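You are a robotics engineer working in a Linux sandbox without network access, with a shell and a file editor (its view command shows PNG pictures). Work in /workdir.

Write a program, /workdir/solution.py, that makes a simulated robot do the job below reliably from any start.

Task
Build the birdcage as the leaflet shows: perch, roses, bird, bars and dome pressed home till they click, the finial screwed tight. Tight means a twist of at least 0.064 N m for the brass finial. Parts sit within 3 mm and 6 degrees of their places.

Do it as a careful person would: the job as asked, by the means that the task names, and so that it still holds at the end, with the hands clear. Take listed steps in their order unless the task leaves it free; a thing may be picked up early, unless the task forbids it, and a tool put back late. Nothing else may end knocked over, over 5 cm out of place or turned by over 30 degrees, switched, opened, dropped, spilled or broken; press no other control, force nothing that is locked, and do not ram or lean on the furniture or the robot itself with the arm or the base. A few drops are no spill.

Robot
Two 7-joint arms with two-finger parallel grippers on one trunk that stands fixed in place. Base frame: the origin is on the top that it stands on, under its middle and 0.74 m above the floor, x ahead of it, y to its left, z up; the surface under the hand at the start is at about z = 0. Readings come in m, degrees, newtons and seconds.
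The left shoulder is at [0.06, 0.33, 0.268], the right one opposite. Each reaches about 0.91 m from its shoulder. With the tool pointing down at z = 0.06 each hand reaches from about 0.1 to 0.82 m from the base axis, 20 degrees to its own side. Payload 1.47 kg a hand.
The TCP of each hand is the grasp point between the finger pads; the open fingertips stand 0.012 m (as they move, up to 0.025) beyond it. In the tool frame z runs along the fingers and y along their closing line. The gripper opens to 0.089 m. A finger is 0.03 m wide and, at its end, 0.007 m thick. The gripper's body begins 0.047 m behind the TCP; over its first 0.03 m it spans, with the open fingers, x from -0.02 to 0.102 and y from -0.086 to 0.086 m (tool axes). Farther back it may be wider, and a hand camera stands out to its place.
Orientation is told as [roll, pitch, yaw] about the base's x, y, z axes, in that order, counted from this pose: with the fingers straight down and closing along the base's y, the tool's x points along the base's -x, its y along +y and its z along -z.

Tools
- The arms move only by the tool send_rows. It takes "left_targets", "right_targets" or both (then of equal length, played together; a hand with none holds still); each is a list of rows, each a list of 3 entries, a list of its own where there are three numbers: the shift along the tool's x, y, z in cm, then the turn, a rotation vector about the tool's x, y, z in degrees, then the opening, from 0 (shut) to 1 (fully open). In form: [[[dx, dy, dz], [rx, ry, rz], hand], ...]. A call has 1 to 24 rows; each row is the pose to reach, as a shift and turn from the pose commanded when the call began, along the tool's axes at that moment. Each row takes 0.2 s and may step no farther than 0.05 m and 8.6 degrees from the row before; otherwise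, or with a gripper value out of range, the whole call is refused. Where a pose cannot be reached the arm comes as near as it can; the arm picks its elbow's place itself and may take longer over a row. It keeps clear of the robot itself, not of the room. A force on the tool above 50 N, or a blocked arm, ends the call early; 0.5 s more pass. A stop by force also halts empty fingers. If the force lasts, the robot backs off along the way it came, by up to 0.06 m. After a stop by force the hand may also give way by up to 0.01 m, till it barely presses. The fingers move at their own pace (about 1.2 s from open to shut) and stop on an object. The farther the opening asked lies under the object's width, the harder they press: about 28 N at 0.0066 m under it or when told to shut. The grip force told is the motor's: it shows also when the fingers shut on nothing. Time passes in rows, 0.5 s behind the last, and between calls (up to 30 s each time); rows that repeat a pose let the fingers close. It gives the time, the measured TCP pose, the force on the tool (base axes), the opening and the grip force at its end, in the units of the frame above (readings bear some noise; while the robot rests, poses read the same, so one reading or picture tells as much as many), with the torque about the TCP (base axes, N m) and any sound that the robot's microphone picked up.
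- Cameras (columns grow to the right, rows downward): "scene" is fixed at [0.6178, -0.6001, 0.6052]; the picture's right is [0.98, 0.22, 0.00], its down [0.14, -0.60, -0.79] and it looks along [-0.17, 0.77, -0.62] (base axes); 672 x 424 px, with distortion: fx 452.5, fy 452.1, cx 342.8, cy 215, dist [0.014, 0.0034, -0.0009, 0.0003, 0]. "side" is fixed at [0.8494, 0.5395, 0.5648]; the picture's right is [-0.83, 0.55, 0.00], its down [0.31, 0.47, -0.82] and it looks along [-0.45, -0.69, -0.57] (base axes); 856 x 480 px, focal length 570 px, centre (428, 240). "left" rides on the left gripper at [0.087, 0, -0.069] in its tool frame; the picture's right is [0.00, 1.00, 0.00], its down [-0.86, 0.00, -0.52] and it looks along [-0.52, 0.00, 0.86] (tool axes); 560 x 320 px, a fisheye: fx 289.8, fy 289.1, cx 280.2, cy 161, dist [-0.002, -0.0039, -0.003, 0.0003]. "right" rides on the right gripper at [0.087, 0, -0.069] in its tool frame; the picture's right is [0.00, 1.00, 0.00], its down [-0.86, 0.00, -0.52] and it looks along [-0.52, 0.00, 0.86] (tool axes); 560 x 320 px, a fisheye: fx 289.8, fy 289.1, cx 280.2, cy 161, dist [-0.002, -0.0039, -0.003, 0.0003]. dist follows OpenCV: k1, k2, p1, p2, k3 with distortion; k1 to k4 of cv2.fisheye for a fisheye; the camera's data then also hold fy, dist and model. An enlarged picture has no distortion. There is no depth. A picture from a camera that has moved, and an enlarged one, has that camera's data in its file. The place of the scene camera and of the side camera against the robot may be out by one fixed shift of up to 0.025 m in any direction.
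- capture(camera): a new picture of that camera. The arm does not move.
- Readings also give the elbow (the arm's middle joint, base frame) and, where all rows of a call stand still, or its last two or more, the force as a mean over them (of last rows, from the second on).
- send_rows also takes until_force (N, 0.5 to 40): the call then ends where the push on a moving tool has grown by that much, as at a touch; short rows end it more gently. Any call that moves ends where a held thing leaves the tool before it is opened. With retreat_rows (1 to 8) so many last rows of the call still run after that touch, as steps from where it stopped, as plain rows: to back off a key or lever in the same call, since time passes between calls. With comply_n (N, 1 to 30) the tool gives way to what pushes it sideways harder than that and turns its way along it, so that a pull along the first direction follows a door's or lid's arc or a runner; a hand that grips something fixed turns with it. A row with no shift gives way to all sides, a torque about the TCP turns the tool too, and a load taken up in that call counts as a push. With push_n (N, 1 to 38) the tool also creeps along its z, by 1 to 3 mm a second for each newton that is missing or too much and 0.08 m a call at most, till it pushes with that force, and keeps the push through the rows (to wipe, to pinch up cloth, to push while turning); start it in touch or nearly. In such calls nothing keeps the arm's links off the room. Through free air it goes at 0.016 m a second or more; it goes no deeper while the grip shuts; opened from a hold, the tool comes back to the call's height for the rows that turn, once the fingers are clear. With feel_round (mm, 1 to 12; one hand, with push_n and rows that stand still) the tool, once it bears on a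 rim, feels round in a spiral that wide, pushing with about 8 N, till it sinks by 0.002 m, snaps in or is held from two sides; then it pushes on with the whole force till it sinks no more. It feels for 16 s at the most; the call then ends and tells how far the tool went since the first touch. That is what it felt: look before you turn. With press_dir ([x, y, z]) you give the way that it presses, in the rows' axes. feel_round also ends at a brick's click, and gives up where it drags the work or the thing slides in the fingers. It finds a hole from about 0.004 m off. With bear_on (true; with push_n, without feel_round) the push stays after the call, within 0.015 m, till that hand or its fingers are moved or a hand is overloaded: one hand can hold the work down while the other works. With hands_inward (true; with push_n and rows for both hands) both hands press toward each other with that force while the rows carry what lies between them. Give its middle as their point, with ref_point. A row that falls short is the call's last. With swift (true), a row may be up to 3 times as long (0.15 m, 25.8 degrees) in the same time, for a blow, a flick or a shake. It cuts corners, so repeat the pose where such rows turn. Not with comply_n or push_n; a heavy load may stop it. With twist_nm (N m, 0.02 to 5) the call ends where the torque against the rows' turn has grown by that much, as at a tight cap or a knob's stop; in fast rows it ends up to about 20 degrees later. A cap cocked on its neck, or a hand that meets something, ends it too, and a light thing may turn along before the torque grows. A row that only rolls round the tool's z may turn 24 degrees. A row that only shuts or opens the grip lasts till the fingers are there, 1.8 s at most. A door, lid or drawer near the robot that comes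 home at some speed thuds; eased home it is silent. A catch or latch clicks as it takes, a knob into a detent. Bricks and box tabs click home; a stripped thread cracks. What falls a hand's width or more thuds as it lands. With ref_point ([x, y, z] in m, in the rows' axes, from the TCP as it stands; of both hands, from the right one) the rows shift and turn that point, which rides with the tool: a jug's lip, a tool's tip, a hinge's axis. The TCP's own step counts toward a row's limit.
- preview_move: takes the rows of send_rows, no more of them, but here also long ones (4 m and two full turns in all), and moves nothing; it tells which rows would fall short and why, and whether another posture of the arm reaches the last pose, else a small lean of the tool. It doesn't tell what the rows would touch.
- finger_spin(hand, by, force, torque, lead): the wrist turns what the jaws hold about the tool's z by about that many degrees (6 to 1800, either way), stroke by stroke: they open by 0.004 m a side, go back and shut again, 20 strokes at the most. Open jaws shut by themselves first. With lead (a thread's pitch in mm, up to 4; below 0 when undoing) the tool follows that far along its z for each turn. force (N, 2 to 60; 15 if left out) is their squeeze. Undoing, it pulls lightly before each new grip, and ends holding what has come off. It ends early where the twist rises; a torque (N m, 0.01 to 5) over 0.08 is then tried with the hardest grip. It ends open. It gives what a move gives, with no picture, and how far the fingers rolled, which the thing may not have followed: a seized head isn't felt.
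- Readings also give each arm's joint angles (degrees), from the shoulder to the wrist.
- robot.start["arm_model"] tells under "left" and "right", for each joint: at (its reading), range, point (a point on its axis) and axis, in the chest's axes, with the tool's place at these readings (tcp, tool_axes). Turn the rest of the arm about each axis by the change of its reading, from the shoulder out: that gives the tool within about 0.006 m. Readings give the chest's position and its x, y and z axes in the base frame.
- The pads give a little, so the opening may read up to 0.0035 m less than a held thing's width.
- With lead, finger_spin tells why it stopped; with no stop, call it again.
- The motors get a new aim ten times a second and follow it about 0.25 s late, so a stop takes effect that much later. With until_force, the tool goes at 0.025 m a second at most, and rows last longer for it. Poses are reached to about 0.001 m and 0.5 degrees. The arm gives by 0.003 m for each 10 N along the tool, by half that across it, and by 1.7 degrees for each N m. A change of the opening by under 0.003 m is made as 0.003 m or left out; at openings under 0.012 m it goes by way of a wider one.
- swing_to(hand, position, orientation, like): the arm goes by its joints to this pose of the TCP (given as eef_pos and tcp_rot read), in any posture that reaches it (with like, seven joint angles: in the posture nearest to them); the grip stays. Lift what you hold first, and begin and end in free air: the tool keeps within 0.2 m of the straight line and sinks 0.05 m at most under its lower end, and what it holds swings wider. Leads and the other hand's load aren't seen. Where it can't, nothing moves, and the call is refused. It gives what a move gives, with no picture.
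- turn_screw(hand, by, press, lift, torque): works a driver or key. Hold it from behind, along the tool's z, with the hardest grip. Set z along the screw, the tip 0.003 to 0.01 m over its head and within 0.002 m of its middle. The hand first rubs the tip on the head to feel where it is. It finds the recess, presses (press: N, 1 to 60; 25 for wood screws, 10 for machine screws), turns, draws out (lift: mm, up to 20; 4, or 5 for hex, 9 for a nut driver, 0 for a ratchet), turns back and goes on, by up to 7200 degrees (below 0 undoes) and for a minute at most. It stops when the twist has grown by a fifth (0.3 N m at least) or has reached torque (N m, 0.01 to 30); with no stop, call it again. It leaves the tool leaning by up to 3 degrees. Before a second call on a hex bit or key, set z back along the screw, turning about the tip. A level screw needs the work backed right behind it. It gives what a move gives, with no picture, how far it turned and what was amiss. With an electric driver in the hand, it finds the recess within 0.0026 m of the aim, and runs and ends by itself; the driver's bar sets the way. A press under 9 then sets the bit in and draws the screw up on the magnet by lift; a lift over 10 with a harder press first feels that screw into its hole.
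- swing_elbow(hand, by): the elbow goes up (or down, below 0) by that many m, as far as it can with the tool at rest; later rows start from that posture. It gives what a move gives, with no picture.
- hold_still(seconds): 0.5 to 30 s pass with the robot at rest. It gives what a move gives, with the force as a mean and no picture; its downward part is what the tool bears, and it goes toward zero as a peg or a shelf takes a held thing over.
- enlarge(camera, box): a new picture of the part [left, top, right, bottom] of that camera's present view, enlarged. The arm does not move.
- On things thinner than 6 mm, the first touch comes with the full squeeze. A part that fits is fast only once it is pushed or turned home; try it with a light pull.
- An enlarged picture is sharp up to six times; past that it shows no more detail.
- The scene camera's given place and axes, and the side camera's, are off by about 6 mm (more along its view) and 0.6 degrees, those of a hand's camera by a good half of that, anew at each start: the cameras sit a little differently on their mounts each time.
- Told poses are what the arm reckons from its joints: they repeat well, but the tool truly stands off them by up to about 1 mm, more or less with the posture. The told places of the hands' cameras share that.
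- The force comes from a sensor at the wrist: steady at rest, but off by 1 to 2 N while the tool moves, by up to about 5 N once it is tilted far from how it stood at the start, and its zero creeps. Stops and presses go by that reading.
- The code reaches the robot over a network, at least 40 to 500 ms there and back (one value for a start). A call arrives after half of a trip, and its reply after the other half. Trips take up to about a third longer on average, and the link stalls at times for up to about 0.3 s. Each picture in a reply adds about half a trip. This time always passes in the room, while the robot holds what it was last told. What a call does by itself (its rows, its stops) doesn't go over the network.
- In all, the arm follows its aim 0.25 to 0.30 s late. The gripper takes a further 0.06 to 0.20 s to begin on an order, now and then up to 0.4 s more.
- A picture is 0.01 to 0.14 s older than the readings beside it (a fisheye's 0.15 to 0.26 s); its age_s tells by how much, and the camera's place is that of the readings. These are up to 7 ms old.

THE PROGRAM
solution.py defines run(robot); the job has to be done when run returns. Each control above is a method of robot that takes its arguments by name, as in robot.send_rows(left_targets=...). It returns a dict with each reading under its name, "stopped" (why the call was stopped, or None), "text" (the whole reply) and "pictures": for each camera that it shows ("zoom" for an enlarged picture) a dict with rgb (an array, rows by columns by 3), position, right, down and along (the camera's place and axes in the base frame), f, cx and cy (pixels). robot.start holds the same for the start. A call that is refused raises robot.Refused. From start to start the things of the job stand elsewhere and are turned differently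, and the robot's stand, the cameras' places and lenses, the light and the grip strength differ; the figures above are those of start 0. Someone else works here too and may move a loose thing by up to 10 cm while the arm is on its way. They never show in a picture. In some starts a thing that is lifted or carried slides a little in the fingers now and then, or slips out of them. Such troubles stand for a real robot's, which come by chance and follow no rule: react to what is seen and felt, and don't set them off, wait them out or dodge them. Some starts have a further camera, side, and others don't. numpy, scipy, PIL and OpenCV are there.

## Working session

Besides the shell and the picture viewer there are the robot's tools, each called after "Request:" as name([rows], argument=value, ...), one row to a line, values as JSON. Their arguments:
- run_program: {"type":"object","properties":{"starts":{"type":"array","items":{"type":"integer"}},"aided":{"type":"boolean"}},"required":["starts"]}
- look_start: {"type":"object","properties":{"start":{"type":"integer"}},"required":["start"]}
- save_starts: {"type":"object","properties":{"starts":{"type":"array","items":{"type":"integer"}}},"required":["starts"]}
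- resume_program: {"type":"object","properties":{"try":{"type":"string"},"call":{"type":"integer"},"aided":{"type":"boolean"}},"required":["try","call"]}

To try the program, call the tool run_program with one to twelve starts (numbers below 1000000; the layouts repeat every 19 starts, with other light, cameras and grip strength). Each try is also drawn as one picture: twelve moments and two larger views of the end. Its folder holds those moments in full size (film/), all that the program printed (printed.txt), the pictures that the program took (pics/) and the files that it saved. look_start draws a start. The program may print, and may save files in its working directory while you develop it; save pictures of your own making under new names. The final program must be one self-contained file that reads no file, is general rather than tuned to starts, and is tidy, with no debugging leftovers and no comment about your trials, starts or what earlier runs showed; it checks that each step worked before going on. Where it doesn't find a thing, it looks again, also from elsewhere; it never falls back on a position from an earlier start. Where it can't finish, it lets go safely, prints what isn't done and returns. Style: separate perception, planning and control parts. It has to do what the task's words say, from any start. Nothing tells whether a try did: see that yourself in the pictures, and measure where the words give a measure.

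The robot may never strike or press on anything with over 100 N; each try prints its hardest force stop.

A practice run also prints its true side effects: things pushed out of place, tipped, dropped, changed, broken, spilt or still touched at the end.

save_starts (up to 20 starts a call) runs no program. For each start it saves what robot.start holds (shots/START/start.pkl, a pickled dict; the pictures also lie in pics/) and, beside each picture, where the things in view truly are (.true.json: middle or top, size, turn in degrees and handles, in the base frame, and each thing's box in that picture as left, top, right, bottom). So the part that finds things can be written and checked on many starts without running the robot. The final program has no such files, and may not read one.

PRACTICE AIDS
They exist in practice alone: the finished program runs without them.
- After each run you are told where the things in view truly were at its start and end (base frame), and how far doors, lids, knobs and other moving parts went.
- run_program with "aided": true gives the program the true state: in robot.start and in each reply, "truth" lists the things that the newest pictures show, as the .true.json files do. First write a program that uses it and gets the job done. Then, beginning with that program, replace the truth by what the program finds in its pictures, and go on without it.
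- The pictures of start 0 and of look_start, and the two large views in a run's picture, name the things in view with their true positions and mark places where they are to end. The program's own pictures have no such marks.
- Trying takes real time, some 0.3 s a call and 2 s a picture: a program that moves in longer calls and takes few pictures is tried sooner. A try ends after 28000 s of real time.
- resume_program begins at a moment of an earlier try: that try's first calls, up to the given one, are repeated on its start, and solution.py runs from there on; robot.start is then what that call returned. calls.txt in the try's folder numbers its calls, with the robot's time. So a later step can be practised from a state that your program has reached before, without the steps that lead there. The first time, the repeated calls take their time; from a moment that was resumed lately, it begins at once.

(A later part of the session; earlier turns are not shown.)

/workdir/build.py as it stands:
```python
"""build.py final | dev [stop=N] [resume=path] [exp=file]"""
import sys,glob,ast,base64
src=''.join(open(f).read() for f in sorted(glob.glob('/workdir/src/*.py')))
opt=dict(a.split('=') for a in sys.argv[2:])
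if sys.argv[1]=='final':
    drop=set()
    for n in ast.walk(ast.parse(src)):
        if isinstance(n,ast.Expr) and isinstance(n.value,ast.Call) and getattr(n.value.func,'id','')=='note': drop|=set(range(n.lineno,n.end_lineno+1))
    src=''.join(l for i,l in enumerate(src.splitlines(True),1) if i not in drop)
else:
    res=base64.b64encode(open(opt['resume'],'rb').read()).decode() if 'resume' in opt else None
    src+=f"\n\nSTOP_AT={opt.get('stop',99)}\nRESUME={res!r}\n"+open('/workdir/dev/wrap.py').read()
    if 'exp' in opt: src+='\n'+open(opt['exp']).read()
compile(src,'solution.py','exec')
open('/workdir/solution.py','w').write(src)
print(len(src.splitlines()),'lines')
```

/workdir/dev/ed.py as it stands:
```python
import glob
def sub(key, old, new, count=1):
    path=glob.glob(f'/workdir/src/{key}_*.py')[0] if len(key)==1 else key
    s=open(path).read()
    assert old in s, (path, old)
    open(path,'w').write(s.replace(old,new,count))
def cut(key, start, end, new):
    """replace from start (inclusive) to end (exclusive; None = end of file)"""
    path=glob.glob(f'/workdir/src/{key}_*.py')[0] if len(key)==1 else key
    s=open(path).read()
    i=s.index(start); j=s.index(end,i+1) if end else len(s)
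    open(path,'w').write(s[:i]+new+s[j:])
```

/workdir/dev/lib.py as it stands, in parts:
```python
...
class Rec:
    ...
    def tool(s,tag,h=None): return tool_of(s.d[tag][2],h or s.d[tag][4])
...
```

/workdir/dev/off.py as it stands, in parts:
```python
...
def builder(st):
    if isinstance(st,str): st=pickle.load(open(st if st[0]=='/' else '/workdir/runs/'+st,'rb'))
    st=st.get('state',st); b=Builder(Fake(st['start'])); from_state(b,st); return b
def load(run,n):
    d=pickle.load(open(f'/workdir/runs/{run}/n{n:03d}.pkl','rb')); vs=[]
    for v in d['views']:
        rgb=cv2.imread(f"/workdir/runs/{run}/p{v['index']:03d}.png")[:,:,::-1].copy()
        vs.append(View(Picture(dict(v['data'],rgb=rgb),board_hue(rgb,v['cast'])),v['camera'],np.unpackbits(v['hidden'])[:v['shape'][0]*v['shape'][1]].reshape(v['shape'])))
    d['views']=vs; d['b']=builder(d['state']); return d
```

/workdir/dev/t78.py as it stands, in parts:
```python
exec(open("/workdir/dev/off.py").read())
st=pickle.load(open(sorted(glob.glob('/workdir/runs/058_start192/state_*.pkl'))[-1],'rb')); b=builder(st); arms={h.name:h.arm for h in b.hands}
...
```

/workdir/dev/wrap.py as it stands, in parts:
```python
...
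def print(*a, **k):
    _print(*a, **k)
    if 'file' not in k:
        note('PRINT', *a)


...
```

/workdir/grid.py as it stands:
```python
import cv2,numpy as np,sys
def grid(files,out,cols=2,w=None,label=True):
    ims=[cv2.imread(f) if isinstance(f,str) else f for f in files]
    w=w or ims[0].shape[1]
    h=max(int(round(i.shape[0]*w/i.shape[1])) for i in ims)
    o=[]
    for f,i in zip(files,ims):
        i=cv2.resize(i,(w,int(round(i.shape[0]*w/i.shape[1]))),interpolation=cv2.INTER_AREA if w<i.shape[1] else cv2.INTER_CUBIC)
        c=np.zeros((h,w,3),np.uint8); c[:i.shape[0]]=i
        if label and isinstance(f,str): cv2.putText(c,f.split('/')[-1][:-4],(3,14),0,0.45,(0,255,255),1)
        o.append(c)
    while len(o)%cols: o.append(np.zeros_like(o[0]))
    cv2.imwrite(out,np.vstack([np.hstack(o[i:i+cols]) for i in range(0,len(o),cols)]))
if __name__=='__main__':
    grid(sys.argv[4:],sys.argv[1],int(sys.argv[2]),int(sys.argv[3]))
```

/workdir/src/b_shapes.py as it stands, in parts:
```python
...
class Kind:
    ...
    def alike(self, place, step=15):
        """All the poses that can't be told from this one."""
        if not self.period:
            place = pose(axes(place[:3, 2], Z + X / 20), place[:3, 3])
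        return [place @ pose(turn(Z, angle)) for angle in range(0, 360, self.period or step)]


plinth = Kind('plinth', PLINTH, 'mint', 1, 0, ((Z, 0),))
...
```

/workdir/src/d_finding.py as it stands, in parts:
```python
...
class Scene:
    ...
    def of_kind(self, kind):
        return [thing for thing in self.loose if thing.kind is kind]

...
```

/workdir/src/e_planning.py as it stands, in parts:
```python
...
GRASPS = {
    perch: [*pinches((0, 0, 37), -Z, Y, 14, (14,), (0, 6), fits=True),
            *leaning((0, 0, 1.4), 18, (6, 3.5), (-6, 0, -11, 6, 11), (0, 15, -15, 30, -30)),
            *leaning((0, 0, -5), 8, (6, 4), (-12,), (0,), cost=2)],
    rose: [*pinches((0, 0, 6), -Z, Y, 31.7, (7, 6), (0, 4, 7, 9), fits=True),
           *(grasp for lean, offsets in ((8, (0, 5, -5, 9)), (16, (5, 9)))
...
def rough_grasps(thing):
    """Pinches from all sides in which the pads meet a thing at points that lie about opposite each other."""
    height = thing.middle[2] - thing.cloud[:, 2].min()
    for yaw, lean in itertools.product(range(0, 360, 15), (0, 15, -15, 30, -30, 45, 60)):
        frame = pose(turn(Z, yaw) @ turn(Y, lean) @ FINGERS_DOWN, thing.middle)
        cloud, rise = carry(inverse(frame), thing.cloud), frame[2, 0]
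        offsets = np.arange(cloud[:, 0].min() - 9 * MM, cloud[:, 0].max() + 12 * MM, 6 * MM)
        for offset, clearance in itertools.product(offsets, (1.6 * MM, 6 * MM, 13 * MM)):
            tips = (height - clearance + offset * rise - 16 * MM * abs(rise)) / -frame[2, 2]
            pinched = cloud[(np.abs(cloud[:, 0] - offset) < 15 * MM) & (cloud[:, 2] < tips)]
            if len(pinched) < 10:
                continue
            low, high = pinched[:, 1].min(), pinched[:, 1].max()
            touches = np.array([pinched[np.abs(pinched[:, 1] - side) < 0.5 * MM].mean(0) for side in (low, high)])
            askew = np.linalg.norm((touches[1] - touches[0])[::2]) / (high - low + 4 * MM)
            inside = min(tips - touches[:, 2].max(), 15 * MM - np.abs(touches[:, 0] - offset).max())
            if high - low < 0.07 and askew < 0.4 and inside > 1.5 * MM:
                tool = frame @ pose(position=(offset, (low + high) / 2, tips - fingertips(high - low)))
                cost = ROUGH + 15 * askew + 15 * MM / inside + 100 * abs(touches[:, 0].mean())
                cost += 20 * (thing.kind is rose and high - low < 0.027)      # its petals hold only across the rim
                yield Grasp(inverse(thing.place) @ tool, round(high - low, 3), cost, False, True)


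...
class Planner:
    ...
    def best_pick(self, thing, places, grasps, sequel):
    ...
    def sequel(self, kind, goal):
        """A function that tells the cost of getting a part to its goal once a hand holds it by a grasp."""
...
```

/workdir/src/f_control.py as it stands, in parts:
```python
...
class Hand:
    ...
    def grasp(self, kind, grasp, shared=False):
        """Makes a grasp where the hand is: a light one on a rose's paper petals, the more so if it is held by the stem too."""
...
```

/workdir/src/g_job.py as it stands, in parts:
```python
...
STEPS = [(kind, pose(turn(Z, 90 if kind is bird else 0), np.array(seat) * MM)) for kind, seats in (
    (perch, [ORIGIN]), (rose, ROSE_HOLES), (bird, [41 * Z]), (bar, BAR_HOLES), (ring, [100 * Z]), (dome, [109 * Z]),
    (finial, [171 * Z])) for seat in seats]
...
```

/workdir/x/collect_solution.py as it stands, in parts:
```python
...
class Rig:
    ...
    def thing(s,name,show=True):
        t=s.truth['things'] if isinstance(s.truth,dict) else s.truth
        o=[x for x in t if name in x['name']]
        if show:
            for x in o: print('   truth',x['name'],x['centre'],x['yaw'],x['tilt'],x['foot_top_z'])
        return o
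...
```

View /tmp/b.png

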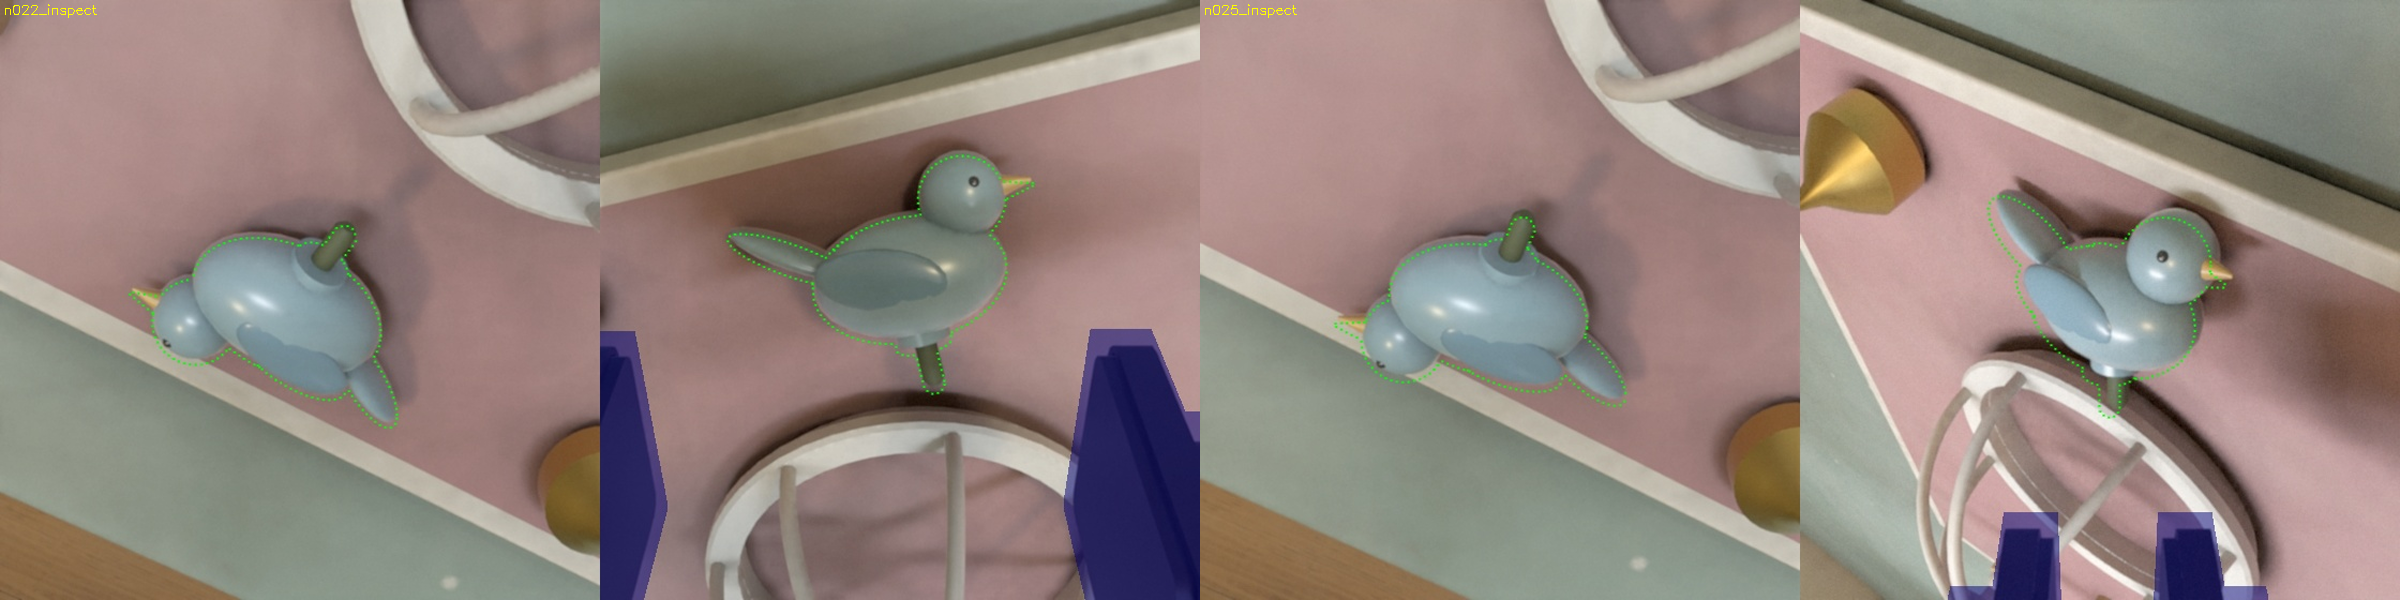

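```bash
cd /workdir; cat dev/off.py; ls runs/063_start163 | grep -v -E "^(n|p)[0-9]" | tr '\n' ' '; sed -n 1,80p dev/wrap.py
```

```text
"""offline: rebuild a Builder from a state or note dump"""
exec(open("/workdir/dev/lib.py").read())
STOP_AT=99; RESUME=None; _p=print
exec(open('/workdir/dev/wrap.py').read()); print=_p
class Fake:
    Refused=Exception
    def __init__(s,start): s.start=start
def builder(st):
    if isinstance(st,str): st=pickle.load(open(st if st[0]=='/' else '/workdir/runs/'+st,'rb'))
    st=st.get('state',st); b=Builder(Fake(st['start'])); from_state(b,st); return b
def load(run,n):
    d=pickle.load(open(f'/workdir/runs/{run}/n{n:03d}.pkl','rb')); vs=[]
    for v in d['views']:
        rgb=cv2.imread(f"/workdir/runs/{run}/p{v['index']:03d}.png")[:,:,::-1].copy()
        vs.append(View(Picture(dict(v['data'],rgb=rgb),board_hue(rgb,v['cast'])),v['camera'],np.unpackbits(v['hidden'])[:v['shape'][0]*v['shape'][1]].reshape(v['shape'])))
    d['views']=vs; d['b']=builder(d['state']); return d
calls.txt film film.png log.txt pics printed.txt solution.py state_0000.pkl state_0055.pkl state_0125.pkl state_0142.pkl state_0183.pkl state_0209.pkl state_0251.pkl state_0272.pkl state_0285.pkl state_0286.pkl state_0318.pkl state_0367.pkl state_0390.pkl 

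# ---------------------------------------------------------------- development wrapper
import base64, pickle, time, traceback, os
np.set_printoptions(precision=4, suppress=True, linewidth=200)
KINDS = {k.name: k for k in (plinth, ring, dome, bird, rose, finial, perch, bar, stand)}
_D = dict(calls=0, t=0.0, log=None, n=0, rec=[], truth={}, pics=0)


class _Stop(Exception):
    pass


def _thing(t): return t and (t.kind.name, t.place, t.score)
def _unthing(t): return t and Thing(KINDS[t[0]], t[1], t[2])


def to_state(b):
    s = b.scene
    sc = {k: v for k, v in vars(s).items() if k not in ('loose', 'plinth', 'built')}
    hands = []
    for h in b.hands:
        d = {k: v for k, v in vars(h).items() if k not in ('link', 'arm', 'lens', 'load', 'held_by')}
        lens = h.lens and {k: getattr(h.lens, k) for k in ('size', 'focal', 'centre', 'fisheye')}
        hands.append((d, lens, _thing(h.load), h.load and vars(h.held_by)))
    return dict(scene=sc, loose=[_thing(t) for t in s.loose], plinth=_thing(s.plinth), built=[_thing(t) for t in s.built],
                hands=hands, start={k: v for k, v in _D['start'].items() if k not in ('pictures', 'truth')},
                readings={k: v for k, v in b.link.readings.items() if k not in ('pictures', 'truth')}, call=_D['calls'])


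def from_state(b, st):
    s = b.scene
    vars(s).update(st['scene']); s.leaflet = (np.atleast_1d(s.leaflet[0]), *s.leaflet[1:])
    s.loose, s.plinth, s.built = [_unthing(t) for t in st['loose']], _unthing(st['plinth']), [_unthing(t) for t in st['built']]
    for h, (d, lens, load, held) in zip(b.hands, st['hands']):
        vars(h).update(d)
        if lens:
            h.lens = Picture.__new__(Picture); vars(h.lens).update(lens)
        h.load, h.held_by = _unthing(load), held and Grasp(**held)
    b.link.readings = st['readings']


def _overlay(view, items, error=None):
    v = view if error is None else replace(view, camera=view.camera @ error)
    im = (255 * (v.picture.rgb[:, :, ::-1] / 255.) ** 0.7).astype(np.uint8).copy()
    im[v.hidden > 0] = im[v.hidden > 0] // 2 + np.uint8([60, 0, 0])
    for sh, pl in items:
        if v.picture.contains(v.project(carry(pl, sh.cloud))).any():
            for u in joined(outline(sh, pl, v))[1][::2]:
                cv2.circle(im, tuple(np.round(u * 16).astype(int)), 8, (0, 255, 0), -1, cv2.LINE_AA, 4)
    return im


def _packed(v):
    p = v.picture
    return dict(index=p.index, camera=v.camera, hidden=np.packbits(v.hidden > 0), shape=v.hidden.shape, cast=p.cast, data=p.data)


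_picture_init = Picture.__init__


def _picture(self, data, cast):
    _picture_init(self, data, cast)
    self.rgb, self.index, self.cast = data['rgb'], data.get('index'), cast
    self.data = {k: v for k, v in data.items() if k != 'rgb'}


Picture.__init__ = _picture


def note(*a, views=None, shape=None, place=None, error=None, scene=None, builder=None, **extra):
    if _D['log'] is None:
        return
    tag = ''
    if views is not None:
        _D['n'] += 1
        tag = f" [{_D['n']:03d}]"
        items = [(t.kind.shape, t.place) for t in scene.things()] if scene else [(shape, place)]
        ims = [_overlay(v, items, error) for v in (views[::3] if scene else views[-4:])]
        top = max(im.shape[0] for im in ims)
```

```bash
cd /workdir; cat > /tmp/t.py <<'E'
exec(open('/workdir/dev/off.py').read())
import time
for run,st in (('063_start163','state_0272.pkl'),):
    b=builder(f'{run}/{st}'); p=b.plan
    th=b.scene.of_kind(bird)[0]
    d=pickle.load(open(f'/workdir/runs/{run}/n021.pkl','rb')); th.place=d['place']
    goal=b.scene.plinth.place@STEPS[3][1]
    seq=p.sequel(bird,goal)
    t=time.time(); c,pk=p.best_pick(th,th.kind.alike(th.place),GRASPS[bird],seq); print('proper',c,pk and (pk.hand.name,GRASPS[bird].index(pk.grasp),pk.tool[:3,2]),time.time()-t)
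    gs=list(rough_grasps(th)); print(len(gs))
    for lo,hi in ((0,.01),(.01,.02),(.02,.028),(.028,.04),(.04,.08)):
        c,pk=p.best_pick(th,[th.place],[g for g in gs if lo<=g.width<hi],lambda *_:0)
        print(lo,hi,c,pk and (pk.hand.name,pk.grasp.width,round(pk.grasp.cost,1),pk.tool[:3,2],pk.grasp.tool[:3,3]*1000,pk.grasp.tool[:3,1]))
E
python3 /tmp/t.py
```

```text
proper inf None 0.35482048988342285
603
0 0.01 73.08788901184624 ('left', np.float64(0.005), np.float64(60.0), array([ 0.,  0., -1.]), array([30.4783, 24.2474, 18.5307]), array([ 0.5099, -0.2742, -0.8154]))
0.01 0.02 67.69687206765838 ('left', np.float64(0.018), np.float64(54.8), array([ 0.,  0., -1.]), array([-20.2157,  18.8361,  25.66  ]), array([0.8574, 0.2392, 0.4557]))
0.02 0.028 64.7283634796449 ('left', np.float64(0.024), np.float64(52.0), array([ 0.1294, -0.2241, -0.9659]), array([-11.9683,  21.3056,   9.1625]), array([0.4876, 0.3443, 0.8023]))
0.028 0.04 63.57734972884152 ('left', np.float64(0.039), np.float64(50.8), array([ 0.,  0., -1.]), array([ 1.6979, 15.8733, 16.437 ]), array([ 0.7144, -0.2029, -0.6696]))
0.04 0.08 62.60311365702982 ('left', np.float64(0.049), np.float64(50.0), array([ 0.,  0., -1.]), array([ 5.8679, 12.8017, 10.9961]), array([-0.9601, -0.1601, -0.2292]))
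```

```bash
cd /workdir; cp -r src /tmp/src_063; PYTHONPATH=dev python3 - <<'E'
from ed import *
sub('e',"""      # its petals hold only across the rim
""","""      # its petals hold only across the rim
                cost += 20 * (thing.kind is bird and high - low > 0.042)      # the tips of beak and tail slide off the pads
""")
E
python3 build.py dev stop=4 resume=runs/063_start163/state_0272.pkl
```

```text
2540 lines
```

Request:
resume_program(try="063_start163", call=272, aided=true)

```text
start 163: the program ran to its end; ended at 629 s after 89 calls; force stops 0; side effects: none; picture: runs/064_start163/film.png
truly, at the start (base frame, m): green cage ring middle [0.475, -0.205, 0.024], turned 90.0 degrees; turned perch middle [0.264, -0.098, 0.008], turned -8.0 degrees; china bluebird middle [0.541, 0.19, 0.021], turned 91.0 degrees; mauve paper rose middle [0.553, 0.056, 0.022], turned -163.0 degrees; mauve paper rose middle [0.385, 0.098, 0.022], turned -106.0 degrees; cage bar middle [0.345, -0.125, 0.076], turned 90.0 degrees; cage bar middle [0.345, -0.17, 0.076], turned 90.0 degrees; cage bar middle [0.345, -0.215, 0.076], turned 90.0 degrees; cage bar middle [0.345, -0.26, 0.076], turned 90.0 degrees; cage bar middle [0.345, 0.125, 0.076], turned 90.0 degrees; cage bar middle [0.345, 0.17, 0.076], turned 90.0 degrees; cage bar middle [0.345, 0.215, 0.076], turned 90.0 degrees; cage bar middle [0.345, 0.26, 0.076], turned 90.0 degrees; wire dome middle [0.46, 0.205, 0.05], turned 90.0 degrees; brass finial middle [0.547, 0.259, 0.025], turned 11.0 degrees; green cage plinth middle [0.38, 0.0, 0.02], turned 90.0 degrees
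truly, at the end (base frame, m): green cage ring middle [0.475, -0.205, 0.024], turned 90.0 degrees; turned perch middle [0.379, 0.001, 0.043], turned 72.0 degrees; china bluebird middle [0.379, 0.004, 0.079], turned 90.0 degrees; mauve paper rose middle [0.4, -0.02, 0.03], turned 152.0 degrees; mauve paper rose middle [0.399, 0.022, 0.03], turned 23.0 degrees; cage bar middle [0.345, -0.125, 0.076], turned 90.0 degrees; cage bar middle [0.345, -0.17, 0.076], turned 90.0 degrees; cage bar middle [0.345, -0.215, 0.076], turned 90.0 degrees; cage bar middle [0.345, -0.26, 0.076], turned 90.0 degrees; cage bar middle [0.345, 0.125, 0.076], turned 90.0 degrees; cage bar middle [0.345, 0.17, 0.076], turned 90.0 degrees; cage bar middle [0.345, 0.215, 0.076], turned 90.0 degrees; cage bar middle [0.345, 0.26, 0.076], turned 90.0 degrees; wire dome middle [0.46, 0.205, 0.05], turned 90.0 degrees; brass finial middle [0.547, 0.259, 0.025], turned 11.0 degrees; green cage plinth middle [0.379, 0.001, 0.02], turned 90.0 degrees
built 4 time 629 cpu 8 MB 216
```

```bash
cd /workdir; grep -v -E "route|swung|press" runs/064_start163/log.txt | cut -c1-170 | head -40; python3 build.py final; cp solution.py /tmp/final_065.py; cp -r src /tmp/src_065; awk '{ if (length($0)>130) print FILENAME": "FNR": "length($0) }' solution.py; grep -n -E "note\(|open\(|pickle|truth" solution.py; python3 -m pyflakes solution.py 2>&1 | head
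```

```text
   0    0.0     1 limits (-1, -1) (-1, -1) (-1, -1) 4.12.0
 272    0.0     1 step 3
 276  494.7     2 inspect bird True 0.6576 [0.5413 0.1893 0.0236] [ 0.9481 -0.0164 -0.3176] [001]
 276  494.7     3 pick left True False [0.5518 0.1893 0.0366] [ 0.  0. -1.] 0.051
 280  501.9     3 inspect bird True 0.6576 [0.5408 0.1892 0.0235] [ 0.9395 -0.0132 -0.3423] [002]
 284  509.3     3 grasp 0 0.0384 28.1 [-0.2  0.2  0.3]
 284  509.3     3 withdrawal [ 1.16 -1.   44.97] 0
 288  518.9     3     send_rows stopped in row 23 (left hand): the force on the tool changed by as much as was asked; the commanded pose now lies on the row's line, as fa
 295  527.0     4 inspect bird True 0 [0.461  0.0906 0.0236] [ 0.768  -0.5316 -0.3571] [003]
 295  527.0     4 pick left 12 False [0.4435 0.1011 0.0504] [-0.339   0.1356 -0.931 ] 0.0158
 299  534.6     4 inspect bird True 0 [0.4618 0.0902 0.0236] [ 0.7718 -0.5346 -0.3443] [004]
 303  542.1     4 grasp 0 0.004 25.4 [-0.8  0.8 -0.4]
 303  542.1     4 withdrawal [14.87 -5.65 42.1 ] 0
 312  555.1     5 handover 0.88405246 [ 0.57  0.03  2.41 -0.12  0.08  0.11] [005]
 316  562.6     5 grasp 0 0.022 28.1 [ 0.4 -0.1  0.2]
 331  588.5     6 gauge bird 0.9236039 [ 0.3628 -0.1007 -0.2858  0.0162  0.3421 -0.561 ] [-0.0015 -0.0145  0.0326  0.0001 -0.      0.    ] [006]
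 338  600.2     8 sight 0.98578805 [ 0.5308 -0.1668  0.093  -0.1004  0.0334  0.2808] [007]
 338  600.2     8 ready
 340  605.6     8 peck [0. 0. 0.] 6.543 [ 0.7 -0.3  0.4] [-0.09  0.72  2.46]
 342  606.9     8 heading 0.55324143 3.702 [008]
 345  609.4     8 heading 0.3530226 0.5566 [009]
 358  624.7     8     send_rows None ['heard: snap'] 
 361  629.4     8 step 4
 361  629.4     8 PRINT built 4 time 629 cpu 8 MB 216
2355 lines
python3.13: No module named pyflakes
```

```bash
cd /workdir; python3 grid.py /tmp/b.png 4 450 runs/064_start163/n008_heading.jpg runs/064_start163/n009_heading.jpg runs/063_start163/n029_heading.jpg runs/063_start163/n030_heading.jpg runs/063_start158/n033_heading.jpg runs/063_start182/n030_heading.jpg runs/063_start192/n027_heading.jpg runs/063_start164/n024_heading.jpg; grep -n -A26 "^def fit_heading" src/*.py; grep -n -E "BIRD_HEAD|BIRD_TAIL" src/*.py
```

```text
src/d_finding.py:204:def fit_heading(place, view):
src/d_finding.py-205-    """Fits the bird, held with its peg in a hole, by the end that faces the hand's own camera; in the tool's frame."""
src/d_finding.py-206-    end = BIRD_TAIL if place[0, 0] > 0 else BIRD_HEAD
src/d_finding.py-207-    return fit(end, place, [view], spread((2, 0.2, 2), (2, 3, 8)), 4 * MM, place[:3, 3])
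src/d_finding.py-208-
src/d_finding.py-209-
src/d_finding.py-210-def rose_marks(view, point):
src/d_finding.py-211-    """A rose near a point shows its bud or its calyx: which, at what pixel, and the hull round its petals; or None."""
src/d_finding.py-212-    size, (column, row) = view.pixel_size(point), view.project(point)[0]
src/d_finding.py-213-    rows, columns = np.ogrid[:len(view.hidden), :len(view.hidden[0])]
src/d_finding.py-214-    near = (view.hidden == 0) & (np.hypot(columns - column, rows - row) < 0.03 / size)
src/d_finding.py-215-    mauve, green = (view.picture.coloured(colour) & near for colour in rose.colour.split())
src/d_finding.py-216-    lightness, red, yellow = np.moveaxis(view.picture.smooth, 2, 0)
src/d_finding.py-217-
src/d_finding.py-218-    def peak(image):
src/d_finding.py-219-        return np.unravel_index(np.argmax(cv2.GaussianBlur(np.float32(image), (0, 0), 3 * MM / size)), image.shape)
src/d_finding.py-220-
src/d_finding.py-221-    def patch(mask, pixel):
src/d_finding.py-222-        labels = cv2.connectedComponents(np.uint8(cv2.GaussianBlur(np.float32(mask), (0, 0), 1.2 * MM / size) > 0.08))[1]
src/d_finding.py-223-        return mask & (labels == labels[pixel]) & (np.hypot(columns - pixel[1], rows - pixel[0]) < 0.022 / size)
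src/d_finding.py-224-
src/d_finding.py-225-    def hull(mask):
src/d_finding.py-226-        return np.float32(cv2.convexHull(cv2.findNonZero(np.uint8(mask))))
src/d_finding.py-227-
src/d_finding.py-228-    mark, pixel = BUD, peak((red - yellow) / (lightness + 10) * mauve)
src/d_finding.py-229-    petals = patch(mauve, pixel)
src/d_finding.py-230-    flower = patch(mauve | green, peak(green))
src/b_shapes.py:91:BIRD_HEAD, BIRD_TAIL = (Shape([solid / MM for solid in solids]) for solids in (BIRD.solids[3:5], BIRD.solids[5:6]))
src/d_finding.py:206:    end = BIRD_TAIL if place[0, 0] > 0 else BIRD_HEAD
src/g_job.py:308:            note('heading', result.score, angle, views=[view], shape=BIRD_TAIL if hand.load.place[0, 0] > 0 else BIRD_HEAD, place=result.place)
```

View /tmp/b.png

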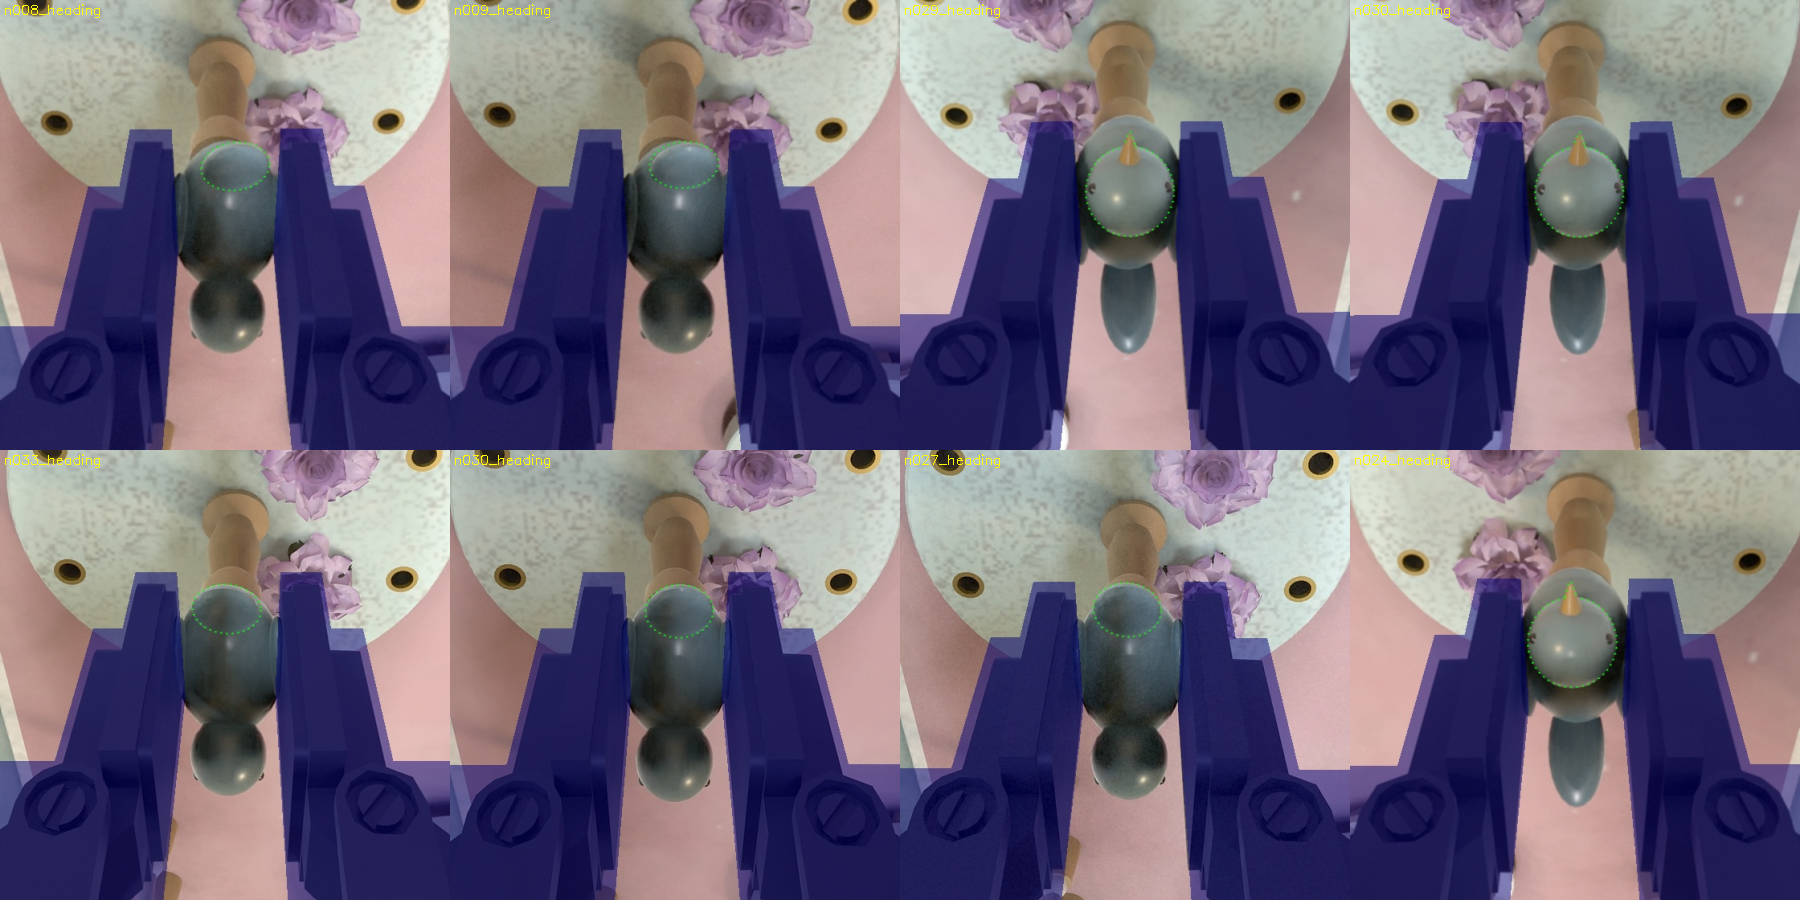

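```bash
cd /workdir; python3 - <<'E'
import ast,re,collections
src=open('solution.py').read(); t=ast.parse(src)
words=collections.Counter(re.findall(r'[A-Za-z_]\w*',src))
defs=set()
for n in ast.walk(t):
    if isinstance(n,(ast.FunctionDef,ast.ClassDef)): defs.add(n.name)
    if isinstance(n,ast.Name) and isinstance(n.ctx,ast.Store): defs.add(n.id)
    if isinstance(n,ast.alias): defs.add((n.asname or n.name).split('.')[0])
print('once:',[d for d in defs if words[d]==1])
for f in ast.walk(t):
    if isinstance(f,ast.FunctionDef):
        st={n.id for n in ast.walk(f) if isinstance(n,ast.Name) and isinstance(n.ctx,ast.Store)}|{a.arg for a in f.args.args}
        ld={n.id for n in ast.walk(f) if isinstance(n,ast.Name) and isinstance(n.ctx,ast.Load)}
        u=st-ld-{'_','self'}
        if u: print(f.name,u)
E
head -30 solution.py; grep -n -i -E "start [0-9]|trial|run [0-9]|earlier|debug|todo" solution.py
```

```text
once: ['run']
"""Builds the birdcage: perch, roses, bird, bars, ring, dome and finial, in the leaflet's order.

The file has six parts: geometry, the shapes of the parts, perception, planning, control and the job.
Lengths are in metres and angles in degrees, except in the shapes, which are given in millimetres.
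"""
import contextlib
import copy
import functools
import heapq
import itertools
from dataclasses import dataclass, replace

import cv2
import numpy as np
from scipy.spatial import cKDTree
from scipy.spatial.transform import Rotation
from scipy.stats import theilslopes

# ======================================================================================================
# Geometry: a pose is a 4 x 4 matrix
# ======================================================================================================

MM = 0.001
X, Y, Z = np.eye(3)
ORIGIN = np.zeros(3)
FINGERS_DOWN = np.diag([-1.0, 1.0, -1.0])


def unit(vector):
    vector = np.asarray(vector, float)
1033:        earlier, self.loose = self.loose + [Thing(due.kind, shifted(self.plinth.place @ due.place, 2 * MM * Z))], []
1035:            guesses = [thing.place for thing in earlier if thing.kind is kind] + (seats if kind in (perch, bar) else [])
```

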